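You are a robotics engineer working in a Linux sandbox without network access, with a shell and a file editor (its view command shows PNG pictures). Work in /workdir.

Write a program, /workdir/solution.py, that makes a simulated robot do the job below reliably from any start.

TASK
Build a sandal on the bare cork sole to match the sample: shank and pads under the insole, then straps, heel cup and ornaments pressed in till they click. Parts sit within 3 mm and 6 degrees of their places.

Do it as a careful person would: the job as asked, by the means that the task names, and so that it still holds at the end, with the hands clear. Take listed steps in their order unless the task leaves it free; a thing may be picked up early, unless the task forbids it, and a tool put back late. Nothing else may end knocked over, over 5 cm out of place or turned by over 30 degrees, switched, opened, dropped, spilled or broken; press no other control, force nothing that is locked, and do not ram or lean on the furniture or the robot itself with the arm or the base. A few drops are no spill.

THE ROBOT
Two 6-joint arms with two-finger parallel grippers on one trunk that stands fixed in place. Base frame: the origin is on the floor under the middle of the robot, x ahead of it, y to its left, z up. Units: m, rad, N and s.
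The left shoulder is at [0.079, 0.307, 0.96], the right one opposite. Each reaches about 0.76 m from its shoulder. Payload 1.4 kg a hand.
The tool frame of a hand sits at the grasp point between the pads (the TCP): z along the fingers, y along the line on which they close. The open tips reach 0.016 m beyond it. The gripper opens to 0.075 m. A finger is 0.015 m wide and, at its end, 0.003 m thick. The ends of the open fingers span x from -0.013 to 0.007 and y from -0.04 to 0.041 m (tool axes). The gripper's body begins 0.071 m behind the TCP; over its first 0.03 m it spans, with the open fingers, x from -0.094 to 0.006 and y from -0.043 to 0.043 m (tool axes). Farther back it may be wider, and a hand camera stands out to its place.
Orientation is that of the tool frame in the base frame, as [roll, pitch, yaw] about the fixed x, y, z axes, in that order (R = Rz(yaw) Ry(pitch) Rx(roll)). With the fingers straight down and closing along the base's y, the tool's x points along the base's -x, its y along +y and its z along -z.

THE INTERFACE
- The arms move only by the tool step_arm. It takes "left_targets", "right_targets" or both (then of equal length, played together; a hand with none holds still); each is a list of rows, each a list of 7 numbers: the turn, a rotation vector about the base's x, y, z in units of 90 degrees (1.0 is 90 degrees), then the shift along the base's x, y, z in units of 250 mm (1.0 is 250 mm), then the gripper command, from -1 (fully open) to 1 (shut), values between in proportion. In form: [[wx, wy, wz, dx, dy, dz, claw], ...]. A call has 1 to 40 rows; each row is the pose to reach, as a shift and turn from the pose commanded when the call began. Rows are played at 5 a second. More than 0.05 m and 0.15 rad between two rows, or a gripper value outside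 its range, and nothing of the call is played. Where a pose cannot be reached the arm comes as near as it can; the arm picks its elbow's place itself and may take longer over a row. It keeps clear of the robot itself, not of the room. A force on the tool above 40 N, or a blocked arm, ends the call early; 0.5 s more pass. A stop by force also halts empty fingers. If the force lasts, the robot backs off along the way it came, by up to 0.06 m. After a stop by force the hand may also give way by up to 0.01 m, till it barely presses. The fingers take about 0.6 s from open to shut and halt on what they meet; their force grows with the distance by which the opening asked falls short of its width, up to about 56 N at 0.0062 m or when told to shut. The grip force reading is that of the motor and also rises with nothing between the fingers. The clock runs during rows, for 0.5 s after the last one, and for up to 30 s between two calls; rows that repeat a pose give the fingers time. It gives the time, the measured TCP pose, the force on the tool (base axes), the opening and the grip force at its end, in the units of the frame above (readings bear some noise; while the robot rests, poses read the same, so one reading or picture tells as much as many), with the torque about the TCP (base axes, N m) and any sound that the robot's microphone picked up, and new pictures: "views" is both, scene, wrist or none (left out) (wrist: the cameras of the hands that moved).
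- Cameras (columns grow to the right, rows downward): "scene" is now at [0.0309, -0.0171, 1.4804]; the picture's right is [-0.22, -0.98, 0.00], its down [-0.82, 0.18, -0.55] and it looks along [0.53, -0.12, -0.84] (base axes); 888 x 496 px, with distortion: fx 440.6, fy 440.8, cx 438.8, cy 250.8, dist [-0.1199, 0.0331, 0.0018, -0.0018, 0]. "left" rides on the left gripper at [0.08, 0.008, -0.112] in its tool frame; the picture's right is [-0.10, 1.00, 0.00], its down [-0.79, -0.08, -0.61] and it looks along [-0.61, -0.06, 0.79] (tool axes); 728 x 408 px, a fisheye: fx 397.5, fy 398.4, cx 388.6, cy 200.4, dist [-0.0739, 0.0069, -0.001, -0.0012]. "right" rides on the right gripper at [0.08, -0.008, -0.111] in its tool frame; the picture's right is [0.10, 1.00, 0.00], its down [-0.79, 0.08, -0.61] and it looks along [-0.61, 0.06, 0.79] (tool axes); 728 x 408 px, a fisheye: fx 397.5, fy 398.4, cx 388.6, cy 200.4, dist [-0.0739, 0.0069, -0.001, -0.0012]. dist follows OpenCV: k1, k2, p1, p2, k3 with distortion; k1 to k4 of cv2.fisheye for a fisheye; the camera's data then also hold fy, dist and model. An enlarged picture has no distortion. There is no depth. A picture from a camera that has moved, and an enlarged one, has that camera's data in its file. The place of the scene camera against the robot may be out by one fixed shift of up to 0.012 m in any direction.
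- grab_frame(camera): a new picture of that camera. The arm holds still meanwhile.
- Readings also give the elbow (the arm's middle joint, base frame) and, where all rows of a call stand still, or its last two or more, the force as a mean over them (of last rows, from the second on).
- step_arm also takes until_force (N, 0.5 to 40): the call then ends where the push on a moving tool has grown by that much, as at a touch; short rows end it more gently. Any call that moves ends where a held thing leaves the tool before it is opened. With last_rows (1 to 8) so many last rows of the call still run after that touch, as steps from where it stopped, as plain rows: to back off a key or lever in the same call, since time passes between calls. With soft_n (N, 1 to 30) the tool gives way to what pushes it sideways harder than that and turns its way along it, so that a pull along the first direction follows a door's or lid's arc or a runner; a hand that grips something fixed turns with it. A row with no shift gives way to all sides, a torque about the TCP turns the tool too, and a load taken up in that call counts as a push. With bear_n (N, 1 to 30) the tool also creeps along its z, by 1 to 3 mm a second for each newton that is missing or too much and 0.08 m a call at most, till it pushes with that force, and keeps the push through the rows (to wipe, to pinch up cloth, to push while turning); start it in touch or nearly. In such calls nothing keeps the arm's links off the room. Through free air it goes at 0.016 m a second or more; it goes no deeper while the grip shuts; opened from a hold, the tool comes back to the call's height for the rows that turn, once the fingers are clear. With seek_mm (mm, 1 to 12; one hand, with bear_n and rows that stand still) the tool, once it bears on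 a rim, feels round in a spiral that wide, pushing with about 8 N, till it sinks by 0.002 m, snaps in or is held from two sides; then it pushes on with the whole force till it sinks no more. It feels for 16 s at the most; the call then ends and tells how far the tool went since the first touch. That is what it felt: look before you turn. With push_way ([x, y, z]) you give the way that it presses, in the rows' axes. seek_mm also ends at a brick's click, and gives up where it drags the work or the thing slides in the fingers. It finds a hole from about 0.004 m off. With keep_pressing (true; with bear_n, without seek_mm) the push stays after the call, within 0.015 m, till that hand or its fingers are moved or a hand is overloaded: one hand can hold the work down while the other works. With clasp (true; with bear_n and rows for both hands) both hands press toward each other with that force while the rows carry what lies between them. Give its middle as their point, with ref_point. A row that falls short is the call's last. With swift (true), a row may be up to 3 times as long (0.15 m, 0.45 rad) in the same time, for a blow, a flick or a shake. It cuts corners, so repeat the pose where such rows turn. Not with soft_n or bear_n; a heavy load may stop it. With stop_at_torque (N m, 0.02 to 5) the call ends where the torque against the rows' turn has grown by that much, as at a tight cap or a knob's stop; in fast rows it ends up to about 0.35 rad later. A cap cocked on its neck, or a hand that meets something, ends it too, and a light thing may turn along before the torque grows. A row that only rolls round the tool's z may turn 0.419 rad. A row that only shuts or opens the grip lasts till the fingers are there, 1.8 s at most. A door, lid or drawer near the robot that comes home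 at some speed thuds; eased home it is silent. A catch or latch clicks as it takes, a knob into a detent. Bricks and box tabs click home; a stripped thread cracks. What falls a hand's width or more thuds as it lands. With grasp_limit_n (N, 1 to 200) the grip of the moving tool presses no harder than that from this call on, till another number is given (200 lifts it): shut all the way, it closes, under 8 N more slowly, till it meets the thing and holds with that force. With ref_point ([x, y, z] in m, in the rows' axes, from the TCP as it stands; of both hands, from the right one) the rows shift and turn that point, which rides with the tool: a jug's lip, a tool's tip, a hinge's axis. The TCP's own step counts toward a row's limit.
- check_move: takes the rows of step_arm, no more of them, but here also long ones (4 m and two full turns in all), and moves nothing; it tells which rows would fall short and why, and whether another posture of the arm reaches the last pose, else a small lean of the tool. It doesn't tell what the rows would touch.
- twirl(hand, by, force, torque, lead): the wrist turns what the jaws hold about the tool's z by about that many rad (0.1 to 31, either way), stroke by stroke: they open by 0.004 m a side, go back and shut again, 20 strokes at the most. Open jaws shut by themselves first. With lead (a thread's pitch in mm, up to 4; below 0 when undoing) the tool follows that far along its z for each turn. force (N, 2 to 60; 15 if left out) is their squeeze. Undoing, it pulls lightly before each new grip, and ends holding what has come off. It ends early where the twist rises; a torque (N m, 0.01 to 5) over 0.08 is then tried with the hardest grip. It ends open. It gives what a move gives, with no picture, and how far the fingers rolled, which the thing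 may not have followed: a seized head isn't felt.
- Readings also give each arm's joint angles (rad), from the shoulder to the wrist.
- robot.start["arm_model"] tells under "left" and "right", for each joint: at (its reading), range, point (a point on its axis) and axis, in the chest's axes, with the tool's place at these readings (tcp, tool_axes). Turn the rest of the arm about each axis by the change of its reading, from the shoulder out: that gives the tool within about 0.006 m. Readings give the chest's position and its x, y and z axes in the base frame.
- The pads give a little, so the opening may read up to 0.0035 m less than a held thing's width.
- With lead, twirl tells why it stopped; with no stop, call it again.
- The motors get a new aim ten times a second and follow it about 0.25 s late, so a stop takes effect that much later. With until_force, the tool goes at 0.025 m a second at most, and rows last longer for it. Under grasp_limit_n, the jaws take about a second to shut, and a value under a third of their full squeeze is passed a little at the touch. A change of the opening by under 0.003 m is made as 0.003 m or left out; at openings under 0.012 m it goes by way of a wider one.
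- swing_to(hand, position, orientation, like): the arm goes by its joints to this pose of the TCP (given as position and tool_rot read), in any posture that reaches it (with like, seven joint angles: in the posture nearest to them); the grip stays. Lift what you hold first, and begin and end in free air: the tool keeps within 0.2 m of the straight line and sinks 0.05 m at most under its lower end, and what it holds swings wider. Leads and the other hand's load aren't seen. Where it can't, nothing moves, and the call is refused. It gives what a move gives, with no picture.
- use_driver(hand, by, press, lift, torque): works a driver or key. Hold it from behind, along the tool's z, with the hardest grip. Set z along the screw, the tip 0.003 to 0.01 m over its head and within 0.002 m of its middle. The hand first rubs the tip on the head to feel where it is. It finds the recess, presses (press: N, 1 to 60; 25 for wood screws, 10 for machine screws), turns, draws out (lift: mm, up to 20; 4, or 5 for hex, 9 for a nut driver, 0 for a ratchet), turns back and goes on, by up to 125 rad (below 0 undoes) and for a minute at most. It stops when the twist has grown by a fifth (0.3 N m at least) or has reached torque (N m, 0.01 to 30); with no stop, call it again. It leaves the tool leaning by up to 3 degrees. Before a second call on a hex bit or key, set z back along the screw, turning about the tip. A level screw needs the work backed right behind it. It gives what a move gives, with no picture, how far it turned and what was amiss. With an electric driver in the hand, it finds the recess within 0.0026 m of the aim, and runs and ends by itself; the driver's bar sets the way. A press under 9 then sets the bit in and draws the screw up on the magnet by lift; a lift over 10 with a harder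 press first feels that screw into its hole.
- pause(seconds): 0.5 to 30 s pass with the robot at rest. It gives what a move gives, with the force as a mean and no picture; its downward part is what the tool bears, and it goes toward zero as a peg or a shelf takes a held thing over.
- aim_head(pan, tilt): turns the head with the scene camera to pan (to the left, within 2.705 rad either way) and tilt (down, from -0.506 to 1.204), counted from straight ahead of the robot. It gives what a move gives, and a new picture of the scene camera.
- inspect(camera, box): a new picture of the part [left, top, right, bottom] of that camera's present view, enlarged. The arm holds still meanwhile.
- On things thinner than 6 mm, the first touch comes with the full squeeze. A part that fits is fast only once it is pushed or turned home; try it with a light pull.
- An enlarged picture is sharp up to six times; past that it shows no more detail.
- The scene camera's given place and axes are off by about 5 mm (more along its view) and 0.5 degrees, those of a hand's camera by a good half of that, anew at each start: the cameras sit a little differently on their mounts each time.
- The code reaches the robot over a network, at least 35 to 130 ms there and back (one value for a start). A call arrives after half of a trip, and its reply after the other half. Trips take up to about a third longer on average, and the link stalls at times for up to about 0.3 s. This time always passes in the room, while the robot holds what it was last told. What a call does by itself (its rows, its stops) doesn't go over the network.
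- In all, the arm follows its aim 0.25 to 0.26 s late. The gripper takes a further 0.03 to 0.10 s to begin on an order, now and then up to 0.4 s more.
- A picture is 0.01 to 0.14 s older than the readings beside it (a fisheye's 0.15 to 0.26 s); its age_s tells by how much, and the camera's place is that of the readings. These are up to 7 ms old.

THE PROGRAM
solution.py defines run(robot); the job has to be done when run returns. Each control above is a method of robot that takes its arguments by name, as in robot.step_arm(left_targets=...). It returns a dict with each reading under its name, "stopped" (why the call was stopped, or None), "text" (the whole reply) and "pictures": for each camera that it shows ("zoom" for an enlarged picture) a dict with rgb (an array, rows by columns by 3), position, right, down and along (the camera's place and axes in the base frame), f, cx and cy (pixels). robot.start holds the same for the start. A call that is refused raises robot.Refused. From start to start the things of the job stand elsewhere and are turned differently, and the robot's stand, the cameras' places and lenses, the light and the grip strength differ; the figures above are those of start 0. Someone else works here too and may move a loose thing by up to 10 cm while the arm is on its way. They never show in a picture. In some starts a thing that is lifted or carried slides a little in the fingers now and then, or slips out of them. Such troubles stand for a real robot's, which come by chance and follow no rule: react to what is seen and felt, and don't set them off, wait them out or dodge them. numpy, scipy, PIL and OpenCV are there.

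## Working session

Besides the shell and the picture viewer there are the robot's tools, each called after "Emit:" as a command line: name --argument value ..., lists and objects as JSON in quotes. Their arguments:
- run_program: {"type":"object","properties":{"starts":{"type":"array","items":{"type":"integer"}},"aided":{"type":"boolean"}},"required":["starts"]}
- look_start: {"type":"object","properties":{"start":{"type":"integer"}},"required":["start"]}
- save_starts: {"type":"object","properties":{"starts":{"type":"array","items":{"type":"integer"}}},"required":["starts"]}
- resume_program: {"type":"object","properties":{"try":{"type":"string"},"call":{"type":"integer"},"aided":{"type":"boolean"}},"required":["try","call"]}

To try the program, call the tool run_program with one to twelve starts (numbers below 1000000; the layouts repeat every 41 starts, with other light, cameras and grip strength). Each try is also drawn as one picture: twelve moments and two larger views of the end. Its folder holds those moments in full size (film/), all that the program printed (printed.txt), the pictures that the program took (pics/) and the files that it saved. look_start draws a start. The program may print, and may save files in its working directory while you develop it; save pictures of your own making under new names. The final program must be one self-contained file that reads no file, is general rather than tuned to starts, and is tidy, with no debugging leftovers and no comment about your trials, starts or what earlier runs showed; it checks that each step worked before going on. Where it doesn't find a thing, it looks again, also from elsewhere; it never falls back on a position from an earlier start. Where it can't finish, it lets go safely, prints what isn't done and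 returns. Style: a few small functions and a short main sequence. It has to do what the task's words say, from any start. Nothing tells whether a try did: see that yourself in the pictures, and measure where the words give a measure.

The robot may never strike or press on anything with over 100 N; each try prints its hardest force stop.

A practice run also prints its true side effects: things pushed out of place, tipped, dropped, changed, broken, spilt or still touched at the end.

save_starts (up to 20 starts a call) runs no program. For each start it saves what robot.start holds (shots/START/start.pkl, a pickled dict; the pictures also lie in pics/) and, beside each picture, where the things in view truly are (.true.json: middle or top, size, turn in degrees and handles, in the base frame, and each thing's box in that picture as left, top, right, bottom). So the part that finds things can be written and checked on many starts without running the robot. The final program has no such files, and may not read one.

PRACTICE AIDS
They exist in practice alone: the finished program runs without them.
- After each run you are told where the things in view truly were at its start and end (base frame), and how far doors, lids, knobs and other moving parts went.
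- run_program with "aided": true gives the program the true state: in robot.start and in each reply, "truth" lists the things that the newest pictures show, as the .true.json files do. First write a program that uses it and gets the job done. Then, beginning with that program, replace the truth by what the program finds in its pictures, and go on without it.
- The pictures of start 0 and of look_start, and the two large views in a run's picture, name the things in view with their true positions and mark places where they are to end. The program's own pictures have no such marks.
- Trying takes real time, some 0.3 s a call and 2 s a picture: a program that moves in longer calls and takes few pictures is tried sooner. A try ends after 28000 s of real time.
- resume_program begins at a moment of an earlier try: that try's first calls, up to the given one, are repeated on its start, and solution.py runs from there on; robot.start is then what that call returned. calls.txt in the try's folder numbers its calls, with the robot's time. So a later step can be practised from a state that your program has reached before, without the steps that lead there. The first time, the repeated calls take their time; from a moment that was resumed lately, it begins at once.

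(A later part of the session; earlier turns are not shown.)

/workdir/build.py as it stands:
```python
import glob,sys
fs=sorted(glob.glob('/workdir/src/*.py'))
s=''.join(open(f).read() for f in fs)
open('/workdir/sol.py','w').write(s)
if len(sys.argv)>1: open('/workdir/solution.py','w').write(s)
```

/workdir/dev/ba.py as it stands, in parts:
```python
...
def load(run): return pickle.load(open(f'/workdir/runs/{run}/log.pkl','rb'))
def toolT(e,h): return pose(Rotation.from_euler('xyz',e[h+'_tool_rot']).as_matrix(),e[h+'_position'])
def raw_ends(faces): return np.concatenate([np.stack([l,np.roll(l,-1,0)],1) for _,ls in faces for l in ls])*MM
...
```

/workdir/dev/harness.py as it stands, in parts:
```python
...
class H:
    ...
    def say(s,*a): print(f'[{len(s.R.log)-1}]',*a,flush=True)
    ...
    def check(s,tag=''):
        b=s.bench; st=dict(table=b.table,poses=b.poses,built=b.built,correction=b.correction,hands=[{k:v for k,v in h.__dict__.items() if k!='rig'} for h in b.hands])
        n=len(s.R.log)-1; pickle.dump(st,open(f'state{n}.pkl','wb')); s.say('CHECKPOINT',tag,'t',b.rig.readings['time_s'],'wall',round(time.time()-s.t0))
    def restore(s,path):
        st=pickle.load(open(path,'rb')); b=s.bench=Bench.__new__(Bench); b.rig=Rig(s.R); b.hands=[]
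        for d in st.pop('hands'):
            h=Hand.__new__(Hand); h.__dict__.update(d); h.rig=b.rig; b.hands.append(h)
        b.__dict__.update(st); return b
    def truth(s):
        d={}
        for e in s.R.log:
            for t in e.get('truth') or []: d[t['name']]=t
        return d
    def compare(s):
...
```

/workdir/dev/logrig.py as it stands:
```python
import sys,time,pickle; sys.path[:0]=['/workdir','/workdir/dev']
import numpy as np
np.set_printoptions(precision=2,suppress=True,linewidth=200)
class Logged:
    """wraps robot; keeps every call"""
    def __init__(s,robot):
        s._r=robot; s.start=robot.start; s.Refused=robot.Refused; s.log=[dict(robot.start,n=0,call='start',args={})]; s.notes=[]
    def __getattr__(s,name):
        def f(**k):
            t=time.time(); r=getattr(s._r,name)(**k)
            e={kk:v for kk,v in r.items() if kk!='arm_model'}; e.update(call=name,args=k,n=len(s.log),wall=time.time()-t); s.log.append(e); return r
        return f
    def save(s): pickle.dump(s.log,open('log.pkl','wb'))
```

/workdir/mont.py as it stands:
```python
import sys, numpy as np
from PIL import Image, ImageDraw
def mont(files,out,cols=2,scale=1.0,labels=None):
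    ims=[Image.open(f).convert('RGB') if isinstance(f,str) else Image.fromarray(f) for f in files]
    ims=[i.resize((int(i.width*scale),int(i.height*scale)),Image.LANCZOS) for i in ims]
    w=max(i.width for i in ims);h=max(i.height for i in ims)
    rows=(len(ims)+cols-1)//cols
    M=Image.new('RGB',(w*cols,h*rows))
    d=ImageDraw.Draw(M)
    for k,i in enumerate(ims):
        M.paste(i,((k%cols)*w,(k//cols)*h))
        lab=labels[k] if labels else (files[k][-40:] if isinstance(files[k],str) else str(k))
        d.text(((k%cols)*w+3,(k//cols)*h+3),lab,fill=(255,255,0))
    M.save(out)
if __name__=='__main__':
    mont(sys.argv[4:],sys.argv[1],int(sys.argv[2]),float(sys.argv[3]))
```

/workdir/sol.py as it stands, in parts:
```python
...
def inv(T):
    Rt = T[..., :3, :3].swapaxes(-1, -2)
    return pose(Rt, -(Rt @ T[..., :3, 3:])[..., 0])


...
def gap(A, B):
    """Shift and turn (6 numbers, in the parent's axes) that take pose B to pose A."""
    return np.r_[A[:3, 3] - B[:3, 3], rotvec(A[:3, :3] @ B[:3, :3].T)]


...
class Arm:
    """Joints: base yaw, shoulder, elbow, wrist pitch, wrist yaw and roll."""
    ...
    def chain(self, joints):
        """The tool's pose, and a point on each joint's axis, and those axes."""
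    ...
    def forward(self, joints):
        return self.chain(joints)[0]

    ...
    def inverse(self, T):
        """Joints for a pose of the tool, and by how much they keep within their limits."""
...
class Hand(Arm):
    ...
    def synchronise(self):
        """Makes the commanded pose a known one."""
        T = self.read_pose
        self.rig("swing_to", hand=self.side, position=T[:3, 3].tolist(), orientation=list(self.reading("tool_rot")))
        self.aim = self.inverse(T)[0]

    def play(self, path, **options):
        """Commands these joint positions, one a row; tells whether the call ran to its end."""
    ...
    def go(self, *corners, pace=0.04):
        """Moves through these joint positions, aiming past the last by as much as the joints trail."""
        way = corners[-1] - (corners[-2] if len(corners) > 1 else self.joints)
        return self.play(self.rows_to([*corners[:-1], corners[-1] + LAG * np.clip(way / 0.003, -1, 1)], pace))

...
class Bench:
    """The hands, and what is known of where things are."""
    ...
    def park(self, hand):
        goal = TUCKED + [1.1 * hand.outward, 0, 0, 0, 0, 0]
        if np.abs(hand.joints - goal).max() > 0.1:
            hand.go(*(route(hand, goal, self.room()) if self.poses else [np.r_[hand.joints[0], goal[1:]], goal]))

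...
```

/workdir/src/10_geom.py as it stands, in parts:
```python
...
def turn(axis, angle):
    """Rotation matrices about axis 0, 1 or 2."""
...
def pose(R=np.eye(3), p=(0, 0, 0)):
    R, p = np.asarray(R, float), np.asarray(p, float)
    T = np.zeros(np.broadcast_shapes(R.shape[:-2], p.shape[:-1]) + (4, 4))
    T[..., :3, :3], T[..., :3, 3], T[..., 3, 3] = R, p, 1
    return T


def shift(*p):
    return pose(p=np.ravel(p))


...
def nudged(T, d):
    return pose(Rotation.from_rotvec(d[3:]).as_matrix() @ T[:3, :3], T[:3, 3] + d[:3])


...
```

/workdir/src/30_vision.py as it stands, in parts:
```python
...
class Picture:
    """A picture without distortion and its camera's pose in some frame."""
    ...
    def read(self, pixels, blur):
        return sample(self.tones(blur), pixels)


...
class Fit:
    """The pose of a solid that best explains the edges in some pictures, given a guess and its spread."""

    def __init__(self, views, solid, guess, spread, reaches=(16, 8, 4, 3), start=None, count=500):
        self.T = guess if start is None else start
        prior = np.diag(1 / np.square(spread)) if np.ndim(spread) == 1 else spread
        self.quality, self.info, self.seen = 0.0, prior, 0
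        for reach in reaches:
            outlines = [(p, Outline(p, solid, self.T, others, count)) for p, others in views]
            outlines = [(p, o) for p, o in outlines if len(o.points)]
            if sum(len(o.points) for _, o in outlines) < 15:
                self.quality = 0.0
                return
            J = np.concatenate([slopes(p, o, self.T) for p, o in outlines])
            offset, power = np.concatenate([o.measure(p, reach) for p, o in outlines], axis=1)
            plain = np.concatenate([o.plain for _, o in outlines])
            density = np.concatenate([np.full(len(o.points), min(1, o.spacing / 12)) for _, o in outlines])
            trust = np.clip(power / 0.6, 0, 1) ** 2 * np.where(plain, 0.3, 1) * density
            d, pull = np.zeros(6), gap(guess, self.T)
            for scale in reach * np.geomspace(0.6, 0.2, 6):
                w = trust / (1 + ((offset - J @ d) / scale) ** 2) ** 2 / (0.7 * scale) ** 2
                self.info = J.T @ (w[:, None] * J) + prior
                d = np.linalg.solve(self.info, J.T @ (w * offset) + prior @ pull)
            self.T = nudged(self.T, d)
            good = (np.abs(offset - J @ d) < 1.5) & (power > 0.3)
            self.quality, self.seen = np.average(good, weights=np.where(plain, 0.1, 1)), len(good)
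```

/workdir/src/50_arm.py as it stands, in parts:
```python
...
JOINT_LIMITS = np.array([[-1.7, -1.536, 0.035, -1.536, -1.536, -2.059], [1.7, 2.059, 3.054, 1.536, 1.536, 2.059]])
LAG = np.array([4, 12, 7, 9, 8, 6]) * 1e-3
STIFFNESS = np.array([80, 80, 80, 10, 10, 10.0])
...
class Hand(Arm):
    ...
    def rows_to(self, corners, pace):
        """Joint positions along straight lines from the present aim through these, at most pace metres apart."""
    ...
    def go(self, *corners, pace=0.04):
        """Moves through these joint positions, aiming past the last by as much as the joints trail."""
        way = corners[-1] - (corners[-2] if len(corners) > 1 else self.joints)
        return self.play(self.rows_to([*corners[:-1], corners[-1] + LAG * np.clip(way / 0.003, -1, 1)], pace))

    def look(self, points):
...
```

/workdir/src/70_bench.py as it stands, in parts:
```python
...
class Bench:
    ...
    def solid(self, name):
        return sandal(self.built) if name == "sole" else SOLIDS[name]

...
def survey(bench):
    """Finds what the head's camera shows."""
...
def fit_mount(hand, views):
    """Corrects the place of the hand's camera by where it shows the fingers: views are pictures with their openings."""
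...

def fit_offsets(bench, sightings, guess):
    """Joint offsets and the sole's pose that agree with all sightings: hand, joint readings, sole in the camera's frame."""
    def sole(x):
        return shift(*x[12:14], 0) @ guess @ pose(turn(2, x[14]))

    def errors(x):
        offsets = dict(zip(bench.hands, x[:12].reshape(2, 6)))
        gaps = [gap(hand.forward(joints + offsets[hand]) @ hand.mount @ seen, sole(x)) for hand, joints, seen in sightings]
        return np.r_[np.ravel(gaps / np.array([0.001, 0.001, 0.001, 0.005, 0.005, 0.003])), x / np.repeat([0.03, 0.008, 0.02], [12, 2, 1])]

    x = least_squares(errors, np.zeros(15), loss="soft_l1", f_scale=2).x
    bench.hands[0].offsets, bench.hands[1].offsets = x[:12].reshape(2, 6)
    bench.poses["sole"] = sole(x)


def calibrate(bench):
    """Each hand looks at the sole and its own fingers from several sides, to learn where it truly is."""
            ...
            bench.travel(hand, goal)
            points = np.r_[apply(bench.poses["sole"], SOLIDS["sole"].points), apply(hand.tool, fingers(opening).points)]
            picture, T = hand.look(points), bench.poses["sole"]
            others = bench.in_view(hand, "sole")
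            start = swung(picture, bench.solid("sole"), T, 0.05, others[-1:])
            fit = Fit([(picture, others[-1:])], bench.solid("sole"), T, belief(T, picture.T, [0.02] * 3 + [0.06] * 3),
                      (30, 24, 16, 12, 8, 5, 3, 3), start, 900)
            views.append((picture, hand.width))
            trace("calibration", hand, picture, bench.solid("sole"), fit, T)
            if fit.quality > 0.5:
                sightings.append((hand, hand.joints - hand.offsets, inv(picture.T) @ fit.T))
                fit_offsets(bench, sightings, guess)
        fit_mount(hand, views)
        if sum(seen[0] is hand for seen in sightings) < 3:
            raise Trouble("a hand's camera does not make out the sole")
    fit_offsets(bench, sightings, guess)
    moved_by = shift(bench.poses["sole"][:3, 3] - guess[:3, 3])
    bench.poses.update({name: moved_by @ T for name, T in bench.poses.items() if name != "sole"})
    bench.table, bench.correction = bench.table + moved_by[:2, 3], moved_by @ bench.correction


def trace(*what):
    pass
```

View /workdir/v/m.png

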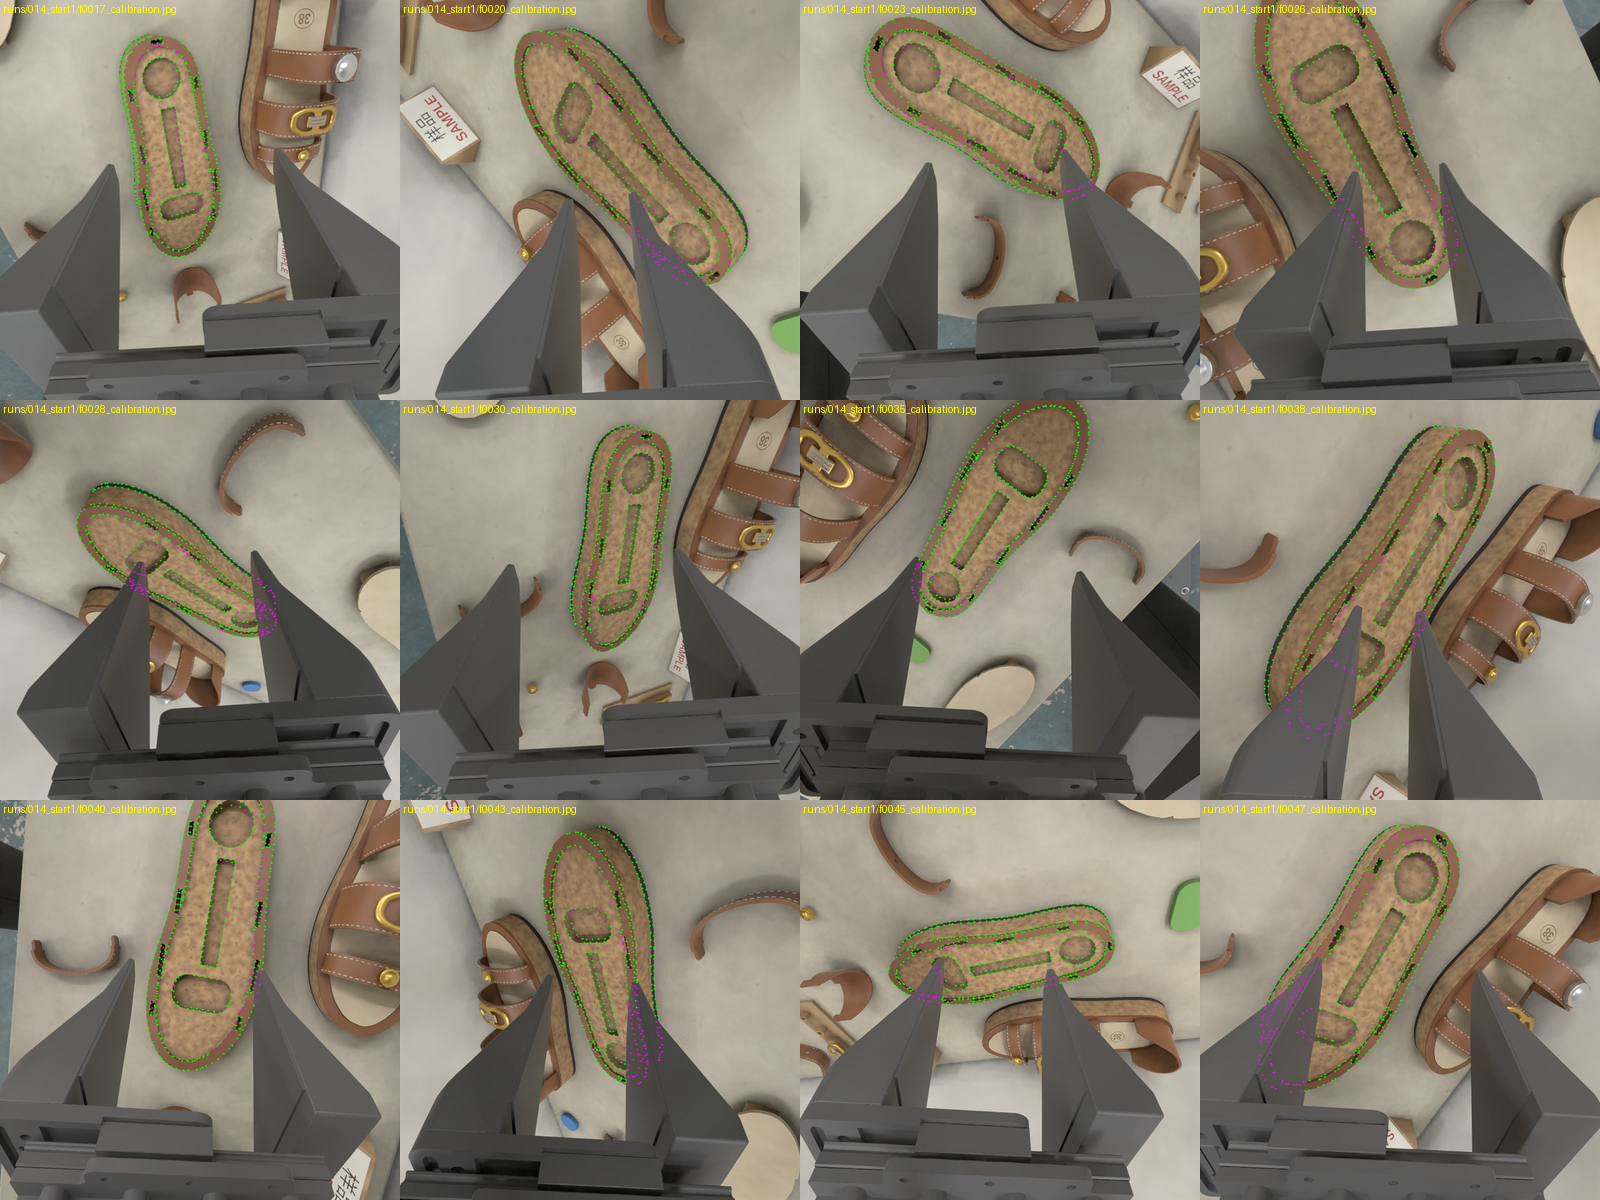

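```bash
cd /workdir/dev && python3 - <<'E'
from ba import *
L=load('014_start1')
M={h:inv(toolT(L[0],h))@Picture(L[0]['pictures'][h]).T for h in('left','right')}
print(L[17].keys(),L[17]['text'][:500], repr(L[17]['pictures']['zoom']['right'].tolist()),L[17]['pictures']['zoom']['position'].tolist())
for a,b in zip(L,L[1:]):
    if b['call']=='inspect' and b['args']['camera']!='scene':
        h=b['args']['camera']; T=Picture(b['pictures']['zoom']).T@inv(M[h]); print(b['n'],h,gap(T,toolT(a,h))*1e3,b['pictures']['zoom'].get('age_s'),Arm(h).inverse(T)[0].round(2),(Arm(h).inverse(T)[0]-Arm(h).inverse(toolT(a,h))[0]).round(4)*1e3)
E
```

```text
dict_keys(['stopped', 'text', '1.41 times; it has an f, cx and cy of its own', 'truth', 'pictures', 'call', 'args', 'n', 'wall']) 1.41 times; it has an f, cx and cy of its own [0.9492, -0.1068, 0.2959] [0.407, 0.1081, 1.0736]
17 left [-0.307  0.197 -0.355 -1.105  2.462 -1.526] 0.188 [-0.78  0.72  0.99  1.28  0.29  0.81] [ 0.6 -1.7  3.5 -1.3 -2.8  1.9]
20 left [ 0.539  0.361  0.33  -0.132  0.244  0.456] 0.184 [-0.46  0.18  2.05  0.37 -0.41 -1.27] [ 1.7  0.6 -2.2  2.2 -0.9  1. ]
23 left [ 0.428  1.189 -0.04   0.26   3.598 -0.165] 0.189 [-0.9   0.29  2.08  0.22  0.35  1.68] [ 4.  -2.   0.4  3.2 -4.4  2.1]
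26 left [ 0.914  0.189  0.53   1.633 -0.303 -0.921] 0.215 [-0.37  1.02  0.85  1.37 -0.57 -1.57] [  0.6   6.4 -15.    9.7   1.7   1.7]
28 left [ 0.986 -0.323  0.539 -0.525 -0.269 -0.399] 0.198 [-0.98  0.87  0.88  1.32  0.26 -1.79] [ 1.4  4.3 -9.8  4.5 -0.2  1.8]
30 left [ 0.119  0.984 -0.393 -1.077  1.428 -0.682] 0.19 [-0.91  0.42  1.62  0.89  0.37  0.49] [ 2.4 -2.9  5.2 -3.3 -2.3  3. ]
35 right [-2.241 -0.771 -0.289 -0.029  2.15   0.584] 0.185 [ 0.78  0.72  1.    1.36 -0.26 -1.29] [  1.8 -10.1  17.6  -5.7   1.5   1.3]
38 right [ 0.912 -1.589  0.919  1.143  1.659 -0.468] 0.211 [ 0.4   0.02  2.48 -0.07  0.3   1.42] [-7.3 -1.5 -3.5  7.3  5.7 -4.2]
40 right [ 0.763 -1.963 -0.319 -1.534  0.963 -1.48 ] 0.19 [0.23 0.77 1.21 1.19 0.53 1.76] [-4.3  2.3 -3.3  3.9 -1.4 -3.2]
43 right [-1.325  0.029 -0.295  2.105  3.332  0.465] 0.201 [ 0.92  0.25  1.96  0.63 -0.57 -0.34] [ 1.6 -2.5  2.7  1.6  3.4  2.6]
45 right [ 1.006 -0.226  0.432  0.707 -0.425  0.362] 0.204 [ 0.79  0.73  0.98  1.41 -0.16  1.22] [-2.   2.  -5.1  1.9  0.2 -2.3]
47 right [ 0.883 -1.719 -0.207 -0.738  2.109 -0.434] 0.193 [0.51 0.51 1.65 0.59 0.17 1.6 ] [-4.7  1.5 -2.3  3.7  1.9 -3.8]
```

```bash
cd /workdir && cat > solution.py <<'E'
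import sys; sys.path[:0]=['/workdir','/workdir/dev']
from harness import *
DOWN=np.diag([-1.,1,-1])
def run(robot):
    h=H(robot)
    try:
        b=h.bench=Bench(h.R); rng=np.random.default_rng(0)
        for x in b.hands: x.synchronise(); b.park(x)
        x=b.hands[1]
        for k in range(3):
            T=pose(turn(1,-.2)@turn(2,rng.uniform(-1,1))@DOWN,[rng.uniform(.35,.48),rng.uniform(-.3,-.1),.90]); u=x.inverse(T)[0]
            x.go(u); out=[(x.joints-u)*1e3]; pos=[(x.tool-T)[:3,3]*1e3]
            for i in range(5): x.play([x.aim]); out.append((x.joints-u)*1e3); pos.append((x.tool-T)[:3,3]*1e3)
            print('settle\n',np.c_[out,pos])
        rows=[]
        for k in range(60):
            d=np.r_[rng.normal(size=3)*rng.choice([.0007,.002,.006]),0,0,0]; q0=x.joints; T2=nudged(x.tool,d); T2[:3,:3]=T[:3,:3]; u=x.inverse(T2)[0]
            a0=x.aim.copy(); x.go(u); q1=x.joints; x.play([x.aim]*2); rows.append([q0,u,a0,x.aim.copy(),q1,x.joints])
        pickle.dump(np.array(rows),open('rows.pkl','wb'))
    finally: h.R.save()
E
```

```text
(no output)
```

Emit:
run_program --starts '[1]' --aided true

```text
start 1: the program ran to its end; ended at 133 s after 142 calls; force stops 0; side effects: none; picture: runs/015_start1/film.png
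truly, at the start (base frame, m): cork sole middle [0.469, -0.041, 0.757], turned -180.0 degrees; shoe shank middle [0.551, 0.269, 0.755], turned 153.0 degrees; heel pad middle [0.648, 0.252, 0.744], turned 70.0 degrees; forefoot pad middle [0.463, 0.159, 0.744], turned -9.0 degrees; leather insole middle [0.344, 0.203, 0.756], turned 174.0 degrees; heel cup middle [0.467, -0.251, 0.763], turned 175.0 degrees; toe strap middle [0.341, -0.083, 0.749], turned 13.0 degrees; wide strap middle [0.309, -0.253, 0.757], turned -78.0 degrees; instep strap middle [0.621, -0.466, 0.753], turned -133.0 degrees; small dome stud middle [0.367, -0.228, 0.747], turned -10.0 degrees; sandal buckle middle [0.601, -0.367, 0.762], turned 178.0 degrees; large dome stud middle [0.514, -0.439, 0.747], turned -109.0 degrees; insole rest middle [0.344, 0.204, 0.747], turned -96.0 degrees; vacuum flask middle [0.4, -0.82, 1.086], turned 0.0 degrees; ornament stand middle [0.564, -0.366, 0.749], turned -92.0 degrees; shank block middle [0.551, 0.269, 0.746], turned -117.0 degrees
truly, at the end (base frame, m): cork sole middle [0.469, -0.041, 0.757], turned -180.0 degrees; shoe shank middle [0.551, 0.269, 0.755], turned 153.0 degrees; heel pad middle [0.648, 0.252, 0.744], turned 70.0 degrees; forefoot pad middle [0.463, 0.159, 0.744], turned -9.0 degrees; leather insole middle [0.344, 0.203, 0.756], turned 174.0 degrees; heel cup middle [0.467, -0.251, 0.763], turned 175.0 degrees; toe strap middle [0.341, -0.083, 0.749], turned 13.0 degrees; wide strap middle [0.309, -0.253, 0.757], turned -78.0 degrees; instep strap middle [0.621, -0.466, 0.753], turned -133.0 degrees; small dome stud middle [0.367, -0.228, 0.747], turned -10.0 degrees; sandal buckle middle [0.601, -0.367, 0.762], turned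 178.0 degrees; large dome stud middle [0.514, -0.439, 0.747], turned -109.0 degrees; ornament stand middle [0.564, -0.366, 0.749], turned -92.0 degrees; sample sign middle [0.64, -0.255, 0.765], turned -90.0 degrees; finished sandal middle [0.614, 0.021, 0.795], turned 174.0 degrees; insole rest middle [0.344, 0.204, 0.747], turned -96.0 degrees
settle
 [[-0.5 -4.5  5.2 -7.3 -0.4  5.3  0.3  0.   0.1]
 [ 1.  -4.3  5.5 -7.7 -0.4  4.8  0.3  0.5 -0. ]
 [ 1.  -4.3  5.5 -7.7 -0.4  4.8  0.3  0.5 -0. ]
 [ 1.  -4.   5.  -7.6 -0.3  4.8  0.4  0.5 -0. ]
 [ 1.  -4.   5.  -7.6 -0.3  4.8  0.4  0.5 -0. ]
 [ 1.  -3.   4.7 -8.2 -0.3  4.8  0.6  0.5 -0.2]]
settle
 [[-2.6  1.2  3.9  1.8  2.6 -6.2 -1.4 -1.4 -1.6]
 [-2.1  1.4  3.2  2.3  2.5 -5.8 -1.4 -1.2 -1.5]
 [-2.1  1.4  3.2  2.3  2.5 -5.8 -1.4 -1.2 -1.5]
 [-2.1 -0.2  5.9 -0.8  3.  -5.9 -1.4 -1.1 -1.5]
 [-2.2  0.1  5.1 -0.3  3.  -6.  -1.3 -1.1 -1.4]
 [-2.   0.2  4.9 -0.2  3.  -5.7 -1.3 -1.  -1.4]]
settle
 [[-0.8  5.5 -1.4  7.8  5.3 -0.8 -1.9 -0.  -1.8]
 [-2.1  5.6 -2.3  8.7  5.4 -1.1 -1.7 -0.5 -1.6]
 [-2.1  5.6 -2.3  8.7  5.4 -1.1 -1.7 -0.5 -1.6]
 [-2.1  5.6 -2.3  8.7  5.4 -1.1 -1.7 -0.5 -1.6]
 [-2.1  5.6 -2.3  8.7  5.4 -1.1 -1.7 -0.5 -1.6]
 [-2.1  5.6 -2.3  8.7  5.4 -1.1 -1.7 -0.5 -1.6]]
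```

```bash
cd /workdir/dev && python3 - <<'E'
from ba import *
R=pickle.load(open('/workdir/runs/015_start1/rows.pkl','rb')); q0,u,a0,a1,q1,q2=R.transpose(1,0,2)
A=Arm('right'); np.set_printoptions(precision=1)
e1=(A.forward(q1)-A.forward(u))[:,:3,3]*1e3; e2=(A.forward(q2)-A.forward(u))[:,:3,3]*1e3; d=(A.forward(u)-A.forward(q0))[:,:3,3]*1e3
n=np.linalg.norm(d,axis=1)
for lo,hi in((0,1.5),(1.5,4),(4,30)):
    k=(n>lo)&(n<=hi); print(lo,hi,k.sum(),'rms1',np.sqrt((e1[k]**2).mean(0)),'rms2',np.sqrt((e2[k]**2).mean(0)))
for j in range(6):
    w=(u-q0)[:,j]*1e3; o=np.argsort(w)
    print('joint',j); print(' want ',w[o][::2]); print(' moved',((q2-q0)[:,j]*1e3)[o][::2]); print(' lag  ',((a1-q2)[:,j]*1e3)[o][::2])
E
```

```text
0 1.5 12 rms1 [1.3 0.7 0.6] rms2 [1.3 0.6 0.7]
1.5 4 19 rms1 [1.8 0.6 1.3] rms2 [1.7 0.6 1.3]
4 30 29 rms1 [1.5 0.9 1.5] rms2 [1.4 0.8 1.5]
joint 0
 want  [-36.4 -18.2 -15.9  -9.7  -6.8  -4.9  -4.8  -4.6  -3.3  -2.9  -1.8  -1.1  -0.6   0.3   0.9   1.1   1.8   2.7   3.4   3.9   4.1   4.3   4.9   5.1   6.4   6.7   9.1  11.7  14.6  17.3]
 moved [-38.5 -15.3 -14.3 -10.2  -6.5  -4.9  -6.1  -2.7  -4.2  -1.3  -2.1   0.4  -3.4  -1.9  -0.6   1.6   3.6   2.7   4.8   6.5   4.1   3.7   5.5   3.4   5.8   6.7   7.   12.6  14.1  18.1]
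 lag   [-1.9 -6.9 -5.6 -3.5 -4.3 -3.9 -2.7 -5.9 -3.1 -5.4 -2.1 -2.9  2.   2.6  2.7  0.8  0.7  3.7  2.6  1.3  4.   4.5  3.3  5.7  4.6  4.   6.1  3.   4.5  3.2]
joint 1
 want  [-34.  -27.8 -22.4 -20.  -16.6 -14.4 -13.5 -11.5  -8.6  -7.3  -6.   -5.8  -4.8  -3.6  -2.2  -1.6   0.2   0.8   1.9   2.3   2.9   3.3   5.9   6.3   8.   10.4  10.7  15.3  16.5  25.1]
 moved [-27.6 -21.7 -17.9 -20.   -9.7 -10.4 -10.8  -4.   -6.1  -4.1  -4.9  -8.7  -2.9  -1.7  -1.1  -1.2  -0.9   0.1   1.5   0.5   1.    1.6   2.2   5.8   3.7  11.6   6.6  17.3  11.4  19.9]
 lag   [-18.4 -18.1 -16.6 -11.9 -18.9 -16.  -14.6 -19.5 -14.5 -15.2 -13.1  -9.1 -14.  -14.   -9.9  -6.9   1.9   4.    7.9  11.1  13.5  13.7  15.7  12.4  16.4  10.9  16.1  10.   17.   17.1]
joint 2
 want  [-75.6 -29.8 -25.6 -18.9 -16.9 -14.7 -11.1  -8.3  -7.4  -5.   -4.2  -3.4  -2.7   0.1   0.6   2.6   5.1   5.3   7.3  11.4  11.8  13.5  18.6  20.1  23.1  26.6  33.8  36.9  42.2  49.3]
 moved [-66.1 -29.1 -27.7  -7.2 -13.5  -9.4  -2.   -9.3  -1.2  -0.7   2.    1.6  -1.1   1.8   3.3   3.1   4.8  11.8   8.8  18.4   9.5  16.7  19.1  18.9  15.4  29.4  29.3  36.9  46.4  46.5]
 lag   [-16.5  -7.7  -4.9 -18.8 -10.3 -12.3 -16.1  -6.1 -13.2 -11.3 -13.1 -12.   -7.9  -1.4  -1.2   5.4   7.3   0.5   5.5  -0.    9.4   3.8   6.4   8.2  14.8   4.2  11.6   7.    2.9   9.8]
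joint 3
 want  [-44.7 -33.3 -29.1 -23.9 -22.3 -20.5 -12.1 -11.2 -10.4  -9.9  -8.6  -8.   -7.6  -7.   -5.5  -3.1  -2.8  -1.4  -0.1   0.2   1.7   3.7   4.7   5.    5.3   7.8  11.7  13.1  16.   33.1]
 moved [-51.  -41.2 -39.3 -23.7 -19.6 -26.8  -8.4 -16.9 -18.8 -16.2 -13.3  -7.  -15.   -8.3 -12.4  -7.8  -7.5  -4.1   2.4  -4.9   2.4   4.2   7.1   7.3   7.1   8.1  19.   16.3  12.5  39.5]
 lag   [ -2.7  -1.1   1.3  -9.1 -11.7  -2.7 -12.7  -3.3  -0.6  -2.7  -4.3 -10.   -1.6  -7.7  -2.1  -4.3  -3.7  -1.4  -2.9   5.5   4.3   8.5   6.7   6.8   7.3   8.6   1.7   5.8  12.5   2.7]
joint 4
 want  [-8.  -5.5 -5.2 -4.3 -3.5 -2.6 -2.6 -2.3 -2.  -1.7 -1.4 -1.4 -0.9 -0.8 -0.5 -0.5 -0.4 -0.3  0.2  0.5  0.7  1.3  1.8  2.2  2.5  2.6  3.1  3.6  5.2  5.8]
 moved [-11.9  -9.4  -2.7  -8.8  -0.6  -0.5  -2.8  -1.6  -5.   -2.6   0.9  -0.1   0.6   1.5  -0.3   1.3  -1.1  -2.6  -0.   -0.7  -0.    4.2   3.4   1.1   3.7   2.7   3.9   2.6  11.7  10.4]
 lag   [ -4.1  -4.1 -10.5  -3.5 -10.8  -9.3  -6.8  -6.8  -2.5  -3.6  -6.2  -4.9  -4.   -4.3  -1.7  -3.1  -0.2   1.6   0.8   2.5   2.5   0.5   3.3   6.8   5.3   6.9   7.2   9.    1.5   3.4]
joint 5
 want  [-34.  -16.9 -14.4 -10.4  -8.6  -6.6  -5.4  -4.4  -4.2  -3.6  -2.7  -1.5  -0.8  -0.5  -0.    0.9   2.    2.3   2.9   3.1   3.4   3.8   5.5   5.9   6.8   7.4   8.1  11.4  13.1  17.7]
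 moved [-35.2 -16.1 -17.1 -10.3  -5.7  -9.5  -7.7  -5.5  -4.2  -3.9  -3.9  -2.9  -1.4   1.1  -0.9   3.1   3.5   0.5   2.6   5.9   3.1   8.9   1.4   3.2   4.8   4.7   7.8  11.8  14.3  22.1]
 lag   [-4.8 -6.8 -3.3 -6.  -8.9 -3.1 -3.8 -4.9 -6.  -5.7 -4.1 -1.7 -0.9 -2.5  0.7 -0.3  2.4  6.5  6.1  3.2  6.3  0.9 10.   8.8  8.   8.7  6.3  5.6  4.9  1.7]
```

```bash
cd /workdir
python3 - <<'E'
s=open('src/50_arm.py').read()
s=s.replace("""        return self.play(self.rows_to([*corners[:-1], corners[-1] + LAG * np.clip(way / 0.003, -1, 1)], pace))
""","""        path = self.rows_to([*corners[:-1], corners[-1] + LAG * np.clip(way / 0.003, -1, 1)], pace)
        return self.play(path + path[-1:] * min(len(path), 3))
""")
s=s.replace("LAG = np.array([4, 12, 7, 9, 8, 6]) * 1e-3","LAG = np.array([4, 14, 9, 6, 6, 6]) * 1e-3")
open('src/50_arm.py','w').write(s)
s=open('src/70_bench.py').read()
s=s.replace('trace("calibration", hand, picture, bench.solid("sole"), fit, T)','trace("calibration", hand, picture, bench.solid("sole"), fit, T, others[-1:])')
s=s.replace("""            if fit.quality > 0.5:
                sightings.append((hand, hand.joints - hand.offsets, inv(picture.T) @ fit.T))
                fit_offsets(bench, sightings, guess)
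        fit_mount(hand, views)
""","""            if fit.quality > 0.5:
                sightings.append((hand, hand.joints - hand.offsets, inv(picture.T) @ fit.T))
                fit_offsets(bench, sightings, guess)
        fit_mount(hand, views)
""")
s=s.replace("""    bench.poses["sole"] = sole(x)
""","""    bench.poses["sole"] = sole(x)
    return errors(x)
""").replace("""    fit_offsets(bench, sightings, guess)
    moved_by""","""    trace("residuals", fit_offsets(bench, sightings, guess)[:-15].reshape(-1, 6).std(0))
    moved_by""")
open('src/70_bench.py','w').write(s)
E
python3 build.py
cat > solution.py <<'E'
import sys; sys.path[:0]=['/workdir','/workdir/dev']
from harness import *
def run(robot):
    h=H(robot)
    try:
        b=h.bench=Bench(h.R); m0=[x.mount for x in b.hands]
        for x in b.hands: x.synchronise()
        survey(b); calibrate(b); h.compare()
        for x,m in zip(b.hands,m0): h.say(np.degrees(x.offsets),gap(x.mount,m)*U)
        h.check()
    finally: h.R.save()
E
```

```text
(no output)
```

Emit:
run_program --starts '[1]' --aided true

```text
start 1: the program ran to its end; ended at 112 s after 48 calls; force stops 0; side effects: none; picture: runs/016_start1/film.png
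truly, at the start (base frame, m): cork sole middle [0.469, -0.041, 0.757], turned -180.0 degrees; shoe shank middle [0.551, 0.269, 0.755], turned 153.0 degrees; heel pad middle [0.648, 0.252, 0.744], turned 70.0 degrees; forefoot pad middle [0.463, 0.159, 0.744], turned -9.0 degrees; leather insole middle [0.344, 0.203, 0.756], turned 174.0 degrees; heel cup middle [0.467, -0.251, 0.763], turned 175.0 degrees; toe strap middle [0.341, -0.083, 0.749], turned 13.0 degrees; wide strap middle [0.309, -0.253, 0.757], turned -78.0 degrees; instep strap middle [0.621, -0.466, 0.753], turned -133.0 degrees; small dome stud middle [0.367, -0.228, 0.747], turned -10.0 degrees; sandal buckle middle [0.601, -0.367, 0.762], turned 178.0 degrees; large dome stud middle [0.514, -0.439, 0.747], turned -109.0 degrees; insole rest middle [0.344, 0.204, 0.747], turned -96.0 degrees; vacuum flask middle [0.4, -0.82, 1.086], turned 0.0 degrees; ornament stand middle [0.564, -0.366, 0.749], turned -92.0 degrees; shank block middle [0.551, 0.269, 0.746], turned -117.0 degrees
truly, at the end (base frame, m): cork sole middle [0.469, -0.041, 0.757], turned -180.0 degrees; shoe shank middle [0.551, 0.269, 0.755], turned 153.0 degrees; heel pad middle [0.648, 0.252, 0.744], turned 70.0 degrees; forefoot pad middle [0.463, 0.159, 0.744], turned -9.0 degrees; leather insole middle [0.344, 0.203, 0.756], turned 174.0 degrees; heel cup middle [0.467, -0.251, 0.763], turned 175.0 degrees; toe strap middle [0.341, -0.083, 0.749], turned 13.0 degrees; wide strap middle [0.309, -0.253, 0.757], turned -78.0 degrees; instep strap middle [0.621, -0.466, 0.753], turned -133.0 degrees; small dome stud middle [0.367, -0.228, 0.747], turned -10.0 degrees; sandal buckle middle [0.601, -0.367, 0.762], turned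 178.0 degrees; large dome stud middle [0.514, -0.439, 0.747], turned -109.0 degrees; finished sandal middle [0.614, 0.021, 0.795], turned 174.0 degrees; insole rest middle [0.344, 0.204, 0.747], turned -96.0 degrees; shank block middle [0.551, 0.269, 0.746], turned -117.0 degrees; sample sign middle [0.64, -0.255, 0.765], turned -90.0 degrees
[17] calibration l q 0.94 n 710 [-0.9  1.5 -0.7  0.3  1.7  1.2]
[20] calibration l q 0.93 n 628 [-5.3 -3.2 -5.9 -0.5  1.5  0.2]
[23] calibration l q 0.95 n 683 [ 1.8 -4.3  3.6 -0.3 -0.3  0.2]
[26] calibration l q 0.88 n 633 [-2.7 -0.6  0.3 -0.9  0.   0.1]
[28] calibration l q 0.94 n 551 [-1.6 -3.4 -0.4 -0.7  0.2 -0. ]
[31] calibration l q 0.97 n 674 [ 3.5  4.2 -0.4 -0.1  0.3  0.1]
[36] calibration r q 0.89 n 708 [-7.  14.2  0.9  2.1 -1.  -0.2]
[39] calibration r q 0.91 n 604 [-1.6 -7.4 -4.   0.2  0.4 -0.5]
[41] calibration r q 0.87 n 701 [-8.1 -5.6  0.4  0.4  0.8 -0.2]
[44] calibration r q 0.88 n 596 [ 3.6  6.   5.   0.7 -0.   0.5]
[46] calibration r q 0.93 n 612 [-2.9 -8.9 -0.3  0.2  0.7 -0.1]
[48] calibration r q 0.94 n 575 [-2.2 -3.6 -1.1  0.5 -0.   0. ]
[48] residuals [1.3 1.1 1.  1.3 0.7 1.2]
[48] sole [  0.4 -10.9   0. ] sample [  0.5 -10.5  -0.6] insole [ -2.8 -10.3   0. ] forefo [ 1.2 -9.4  0.5] shank [ 0.5 -9.   0. ] block [ 0.5 -9.   0. ] heel p [ 1.  -8.7  0.5] buckle [  2.7 -12.4   0.4] stand [  3.9 -14.1   0. ] wide s [  0.9 -12.7  -0. ] heel c [  1.2 -12.5   0.4] toe st [  0.3 -11.5  -0. ] instep [  2.3 -12.7  -0. ] small  [  1.4 -13.   -0. ] large  [  2.3 -13.5  -0. ]
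[48] [-1.5 -0.2  0.2 -1.8  0.5  1.4] [-2.4 -1.   2.6 -0.1 -0.2  0.4]
[48] [-1.3 -0.5  0.9  1.1 -0.8 -0.5] [ 1.1  3.9  0.4 -0.1  0.1 -0.2]
[48] CHECKPOINT  t 111.5 wall 76
```

```bash
cd /workdir/dev && cat > replay.py <<'E'
from harness import *
class Done(BaseException): pass
class Replay:
    class Refused(Exception): pass
    def __init__(s,run): s.L=pickle.load(open(f'/workdir/runs/{run}/log.pkl','rb')); s.start=s.L[0]; s.i=0
    def __getattr__(s,name):
        def f(**k):
            s.i+=1
            if s.i>=len(s.L): raise Done
            assert s.L[s.i]['call']==name,(s.i,name,s.L[s.i]['call']); return s.L[s.i]
        return f
E
cat > c1.py <<'E'
from replay import *
os.makedirs('/tmp/rp',exist_ok=True); os.chdir('/tmp/rp')
h=H(Replay(sys.argv[1])); b=h.bench=Bench(h.R); m0=[x.mount for x in b.hands]; sol.trace=lambda *a:0
f0=sol.fit_offsets; keep={}
def f(b,s,g): keep['s']=[(x.side,j,c) for x,j,c in s]; keep['g']=g; return f0(b,s,g)
sol.fit_offsets=f
fm=sol.fit_mount
def g(hand,views): keep[hand.side]=views; fm(hand,views)
sol.fit_mount=g
for x in b.hands: x.synchronise()
survey(b); calibrate(b)
keep['m0']=m0; keep['m1']=[x.mount for x in b.hands]; keep['truth']=h.truth()['cork sole']
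pickle.dump(keep,open(f'/workdir/v/cal_{sys.argv[1]}.pkl','wb'))
E
python3 c1.py 016_start1; cat > c2.py <<'E'
from ba import *
K=pickle.load(open(f'/workdir/v/cal_{sys.argv[1]}.pkl','rb')); A={h:Arm(h) for h in('left','right')}; np.set_printoptions(precision=2)
def grav(a,u):
    T,pts,ax=a.chain(u)
    ms=[(1.4,(pts[1]+pts[2])/2,1),(1.0,(pts[2]+pts[3])/2,2),(0.45,(pts[3]+pts[4])/2,3),(0.4,pts[4]+T[:3,2]*0.02,4),(0.6,T[:3,3]+T[:3,:3]@[-0.03,0,-0.085],5)]
    return np.array([sum(m*np.cross(c-pts[i],[0,0,-9.81])@ax[i] for m,c,k in ms if k>=i) for i in range(6)])
G=[grav(A[h],u) for h,u,_ in K['s']]
for mk,ms,sg,sc in (('m0',1e-5,1e-6,1e-6),('m1',1e-5,1e-6,1e-6),('m1',1,1e-6,1e-6),('m1',1e-5,.02,1e-6),('m1',1,.02,1e-6),('m1',1,.02,.02)):
    def res(x,raw=False):
        S=shift(*x[:2],0)@K['g']@pose(turn(2,x[2])); r=[]
        for (h,u,C),g in zip(K['s'],G):
            k=int(h=='right'); M=nudged(K[mk][k],x[15+6*k:21+6*k]); r.append(gap(A[h].forward(u+x[3+6*k:9+6*k]+x[27:33]*g+x[33+6*k:39+6*k]*(u-[0,.3,1.5,.8,0,0]))@M@C,S))
        r=np.array(r)
        if raw: return r,S
        return np.r_[(r/[.0007,.0007,.0007,.004,.004,.002]).ravel(),x[:3]/[.008,.008,.02],x[3:15]/.03,x[15:27]/np.tile([.003]*3+[.005]*3,2)/ms,x[27:33]/sg,x[33:]/sc]
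    x=least_squares(res,np.zeros(45),x_scale='jac').x; r,S=res(x,True)
    print(mk,ms,sg,sc,'rms',r.std(0)*[1e3,1e3,1e3,57,57,57],'sole err',(S[:2,3]-K['truth']['centre'][:2])*1e3,'\n   off',np.degrees(x[3:15]),'\n   mount',x[15:27]*np.tile([1e3]*3+[57.3]*3,2),'sag',np.degrees(x[27:33]),'scale',x[33:])
E
python3 c2.py 016_start1
```

```text
m0 1e-05 1e-06 1e-06 rms [2.58 3.15 1.34 0.57 0.23 0.19] sole err [  1.67 -12.14] 
   off [-1.4   0.47 -0.32 -2.12  0.49  1.54 -1.73 -0.04  0.19  1.36 -0.24 -1.36] 
   mount [-0. -0. -0.  0. -0.  0.  0.  0.  0. -0.  0. -0.] sag [ 0. -0. -0.  0.  0.  0.] scale [ 0. -0.  0. -0. -0.  0. -0. -0.  0. -0.  0. -0.]
m1 1e-05 1e-06 1e-06 rms [1.19 1.08 0.83 0.43 0.2  0.19] sole err [  0.44 -11.8 ] 
   off [-1.45 -0.25  0.25 -1.93  0.42  1.45 -1.37 -0.61  1.06  1.05 -0.77 -0.46] 
   mount [ 0. -0. -0.  0.  0.  0.  0.  0. -0. -0.  0. -0.] sag [-0. -0.  0.  0. -0.  0.] scale [-0.  0.  0. -0.  0. -0. -0. -0.  0. -0.  0. -0.]
m1 1 1e-06 1e-06 rms [0.79 0.93 0.75 0.31 0.23 0.17] sole err [  0.23 -11.41] 
   off [-1.47  0.16 -0.01 -1.95  0.52  1.29 -1.29 -0.11  0.78  0.96 -0.91 -0.46] 
   mount [ 0.81 -0.59 -2.32  0.    0.09  0.05  1.3   0.13 -2.48 -0.05  0.09 -0.02] sag [-0. -0.  0.  0. -0.  0.] scale [-0.  0.  0. -0.  0. -0. -0. -0.  0. -0.  0. -0.]
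m1 1e-05 0.02 1e-06 rms [1.02 0.87 0.82 0.39 0.18 0.16] sole err [  3.11 -11.79] 
   off [-1.26  0.17 -0.95 -1.67  0.41  1.56 -1.56 -0.16 -0.16  1.33 -0.74 -0.76] 
   mount [ 0. -0. -0.  0.  0.  0.  0.  0. -0. -0.  0. -0.] sag [-0.    0.02  0.05  0.65 -0.51  1.42] scale [ 0.  0.  0. -0. -0. -0. -0. -0.  0. -0.  0. -0.]
m1 1 0.02 1e-06 rms [0.73 0.81 0.7  0.28 0.18 0.16] sole err [  2.17 -11.76] 
   off [-1.35  0.36 -1.24 -1.69  0.48  1.43 -1.47 -0.02 -0.3   1.21 -0.87 -0.63] 
   mount [ 0.96 -0.74 -1.34 -0.02 -0.02  0.06  1.43  0.3  -1.31 -0.07 -0.02 -0.02] sag [ 0.    0.01  0.1   0.52 -0.37  1.93] scale [-0.  0. -0.  0.  0. -0. -0. -0.  0. -0.  0. -0.]
m1 1 0.02 0.02 rms [0.74 0.74 0.59 0.24 0.14 0.1 ] sole err [ 3.89 -9.02] 
   off [-0.97 -0.81 -1.06 -1.53  0.43  1.57 -1.06  0.05 -1.35  1.55 -0.85 -0.61] 
   mount [ 1.06 -0.67 -1.27 -0.06 -0.04  0.06  2.25 -0.2  -2.57 -0.14 -0.13 -0.01] sag [-0.    0.16  0.08  0.24  0.52  0.83] scale [ 0.   -0.01  0.   -0.    0.01 -0.   -0.01 -0.02  0.    0.    0.01 -0.  ]
```

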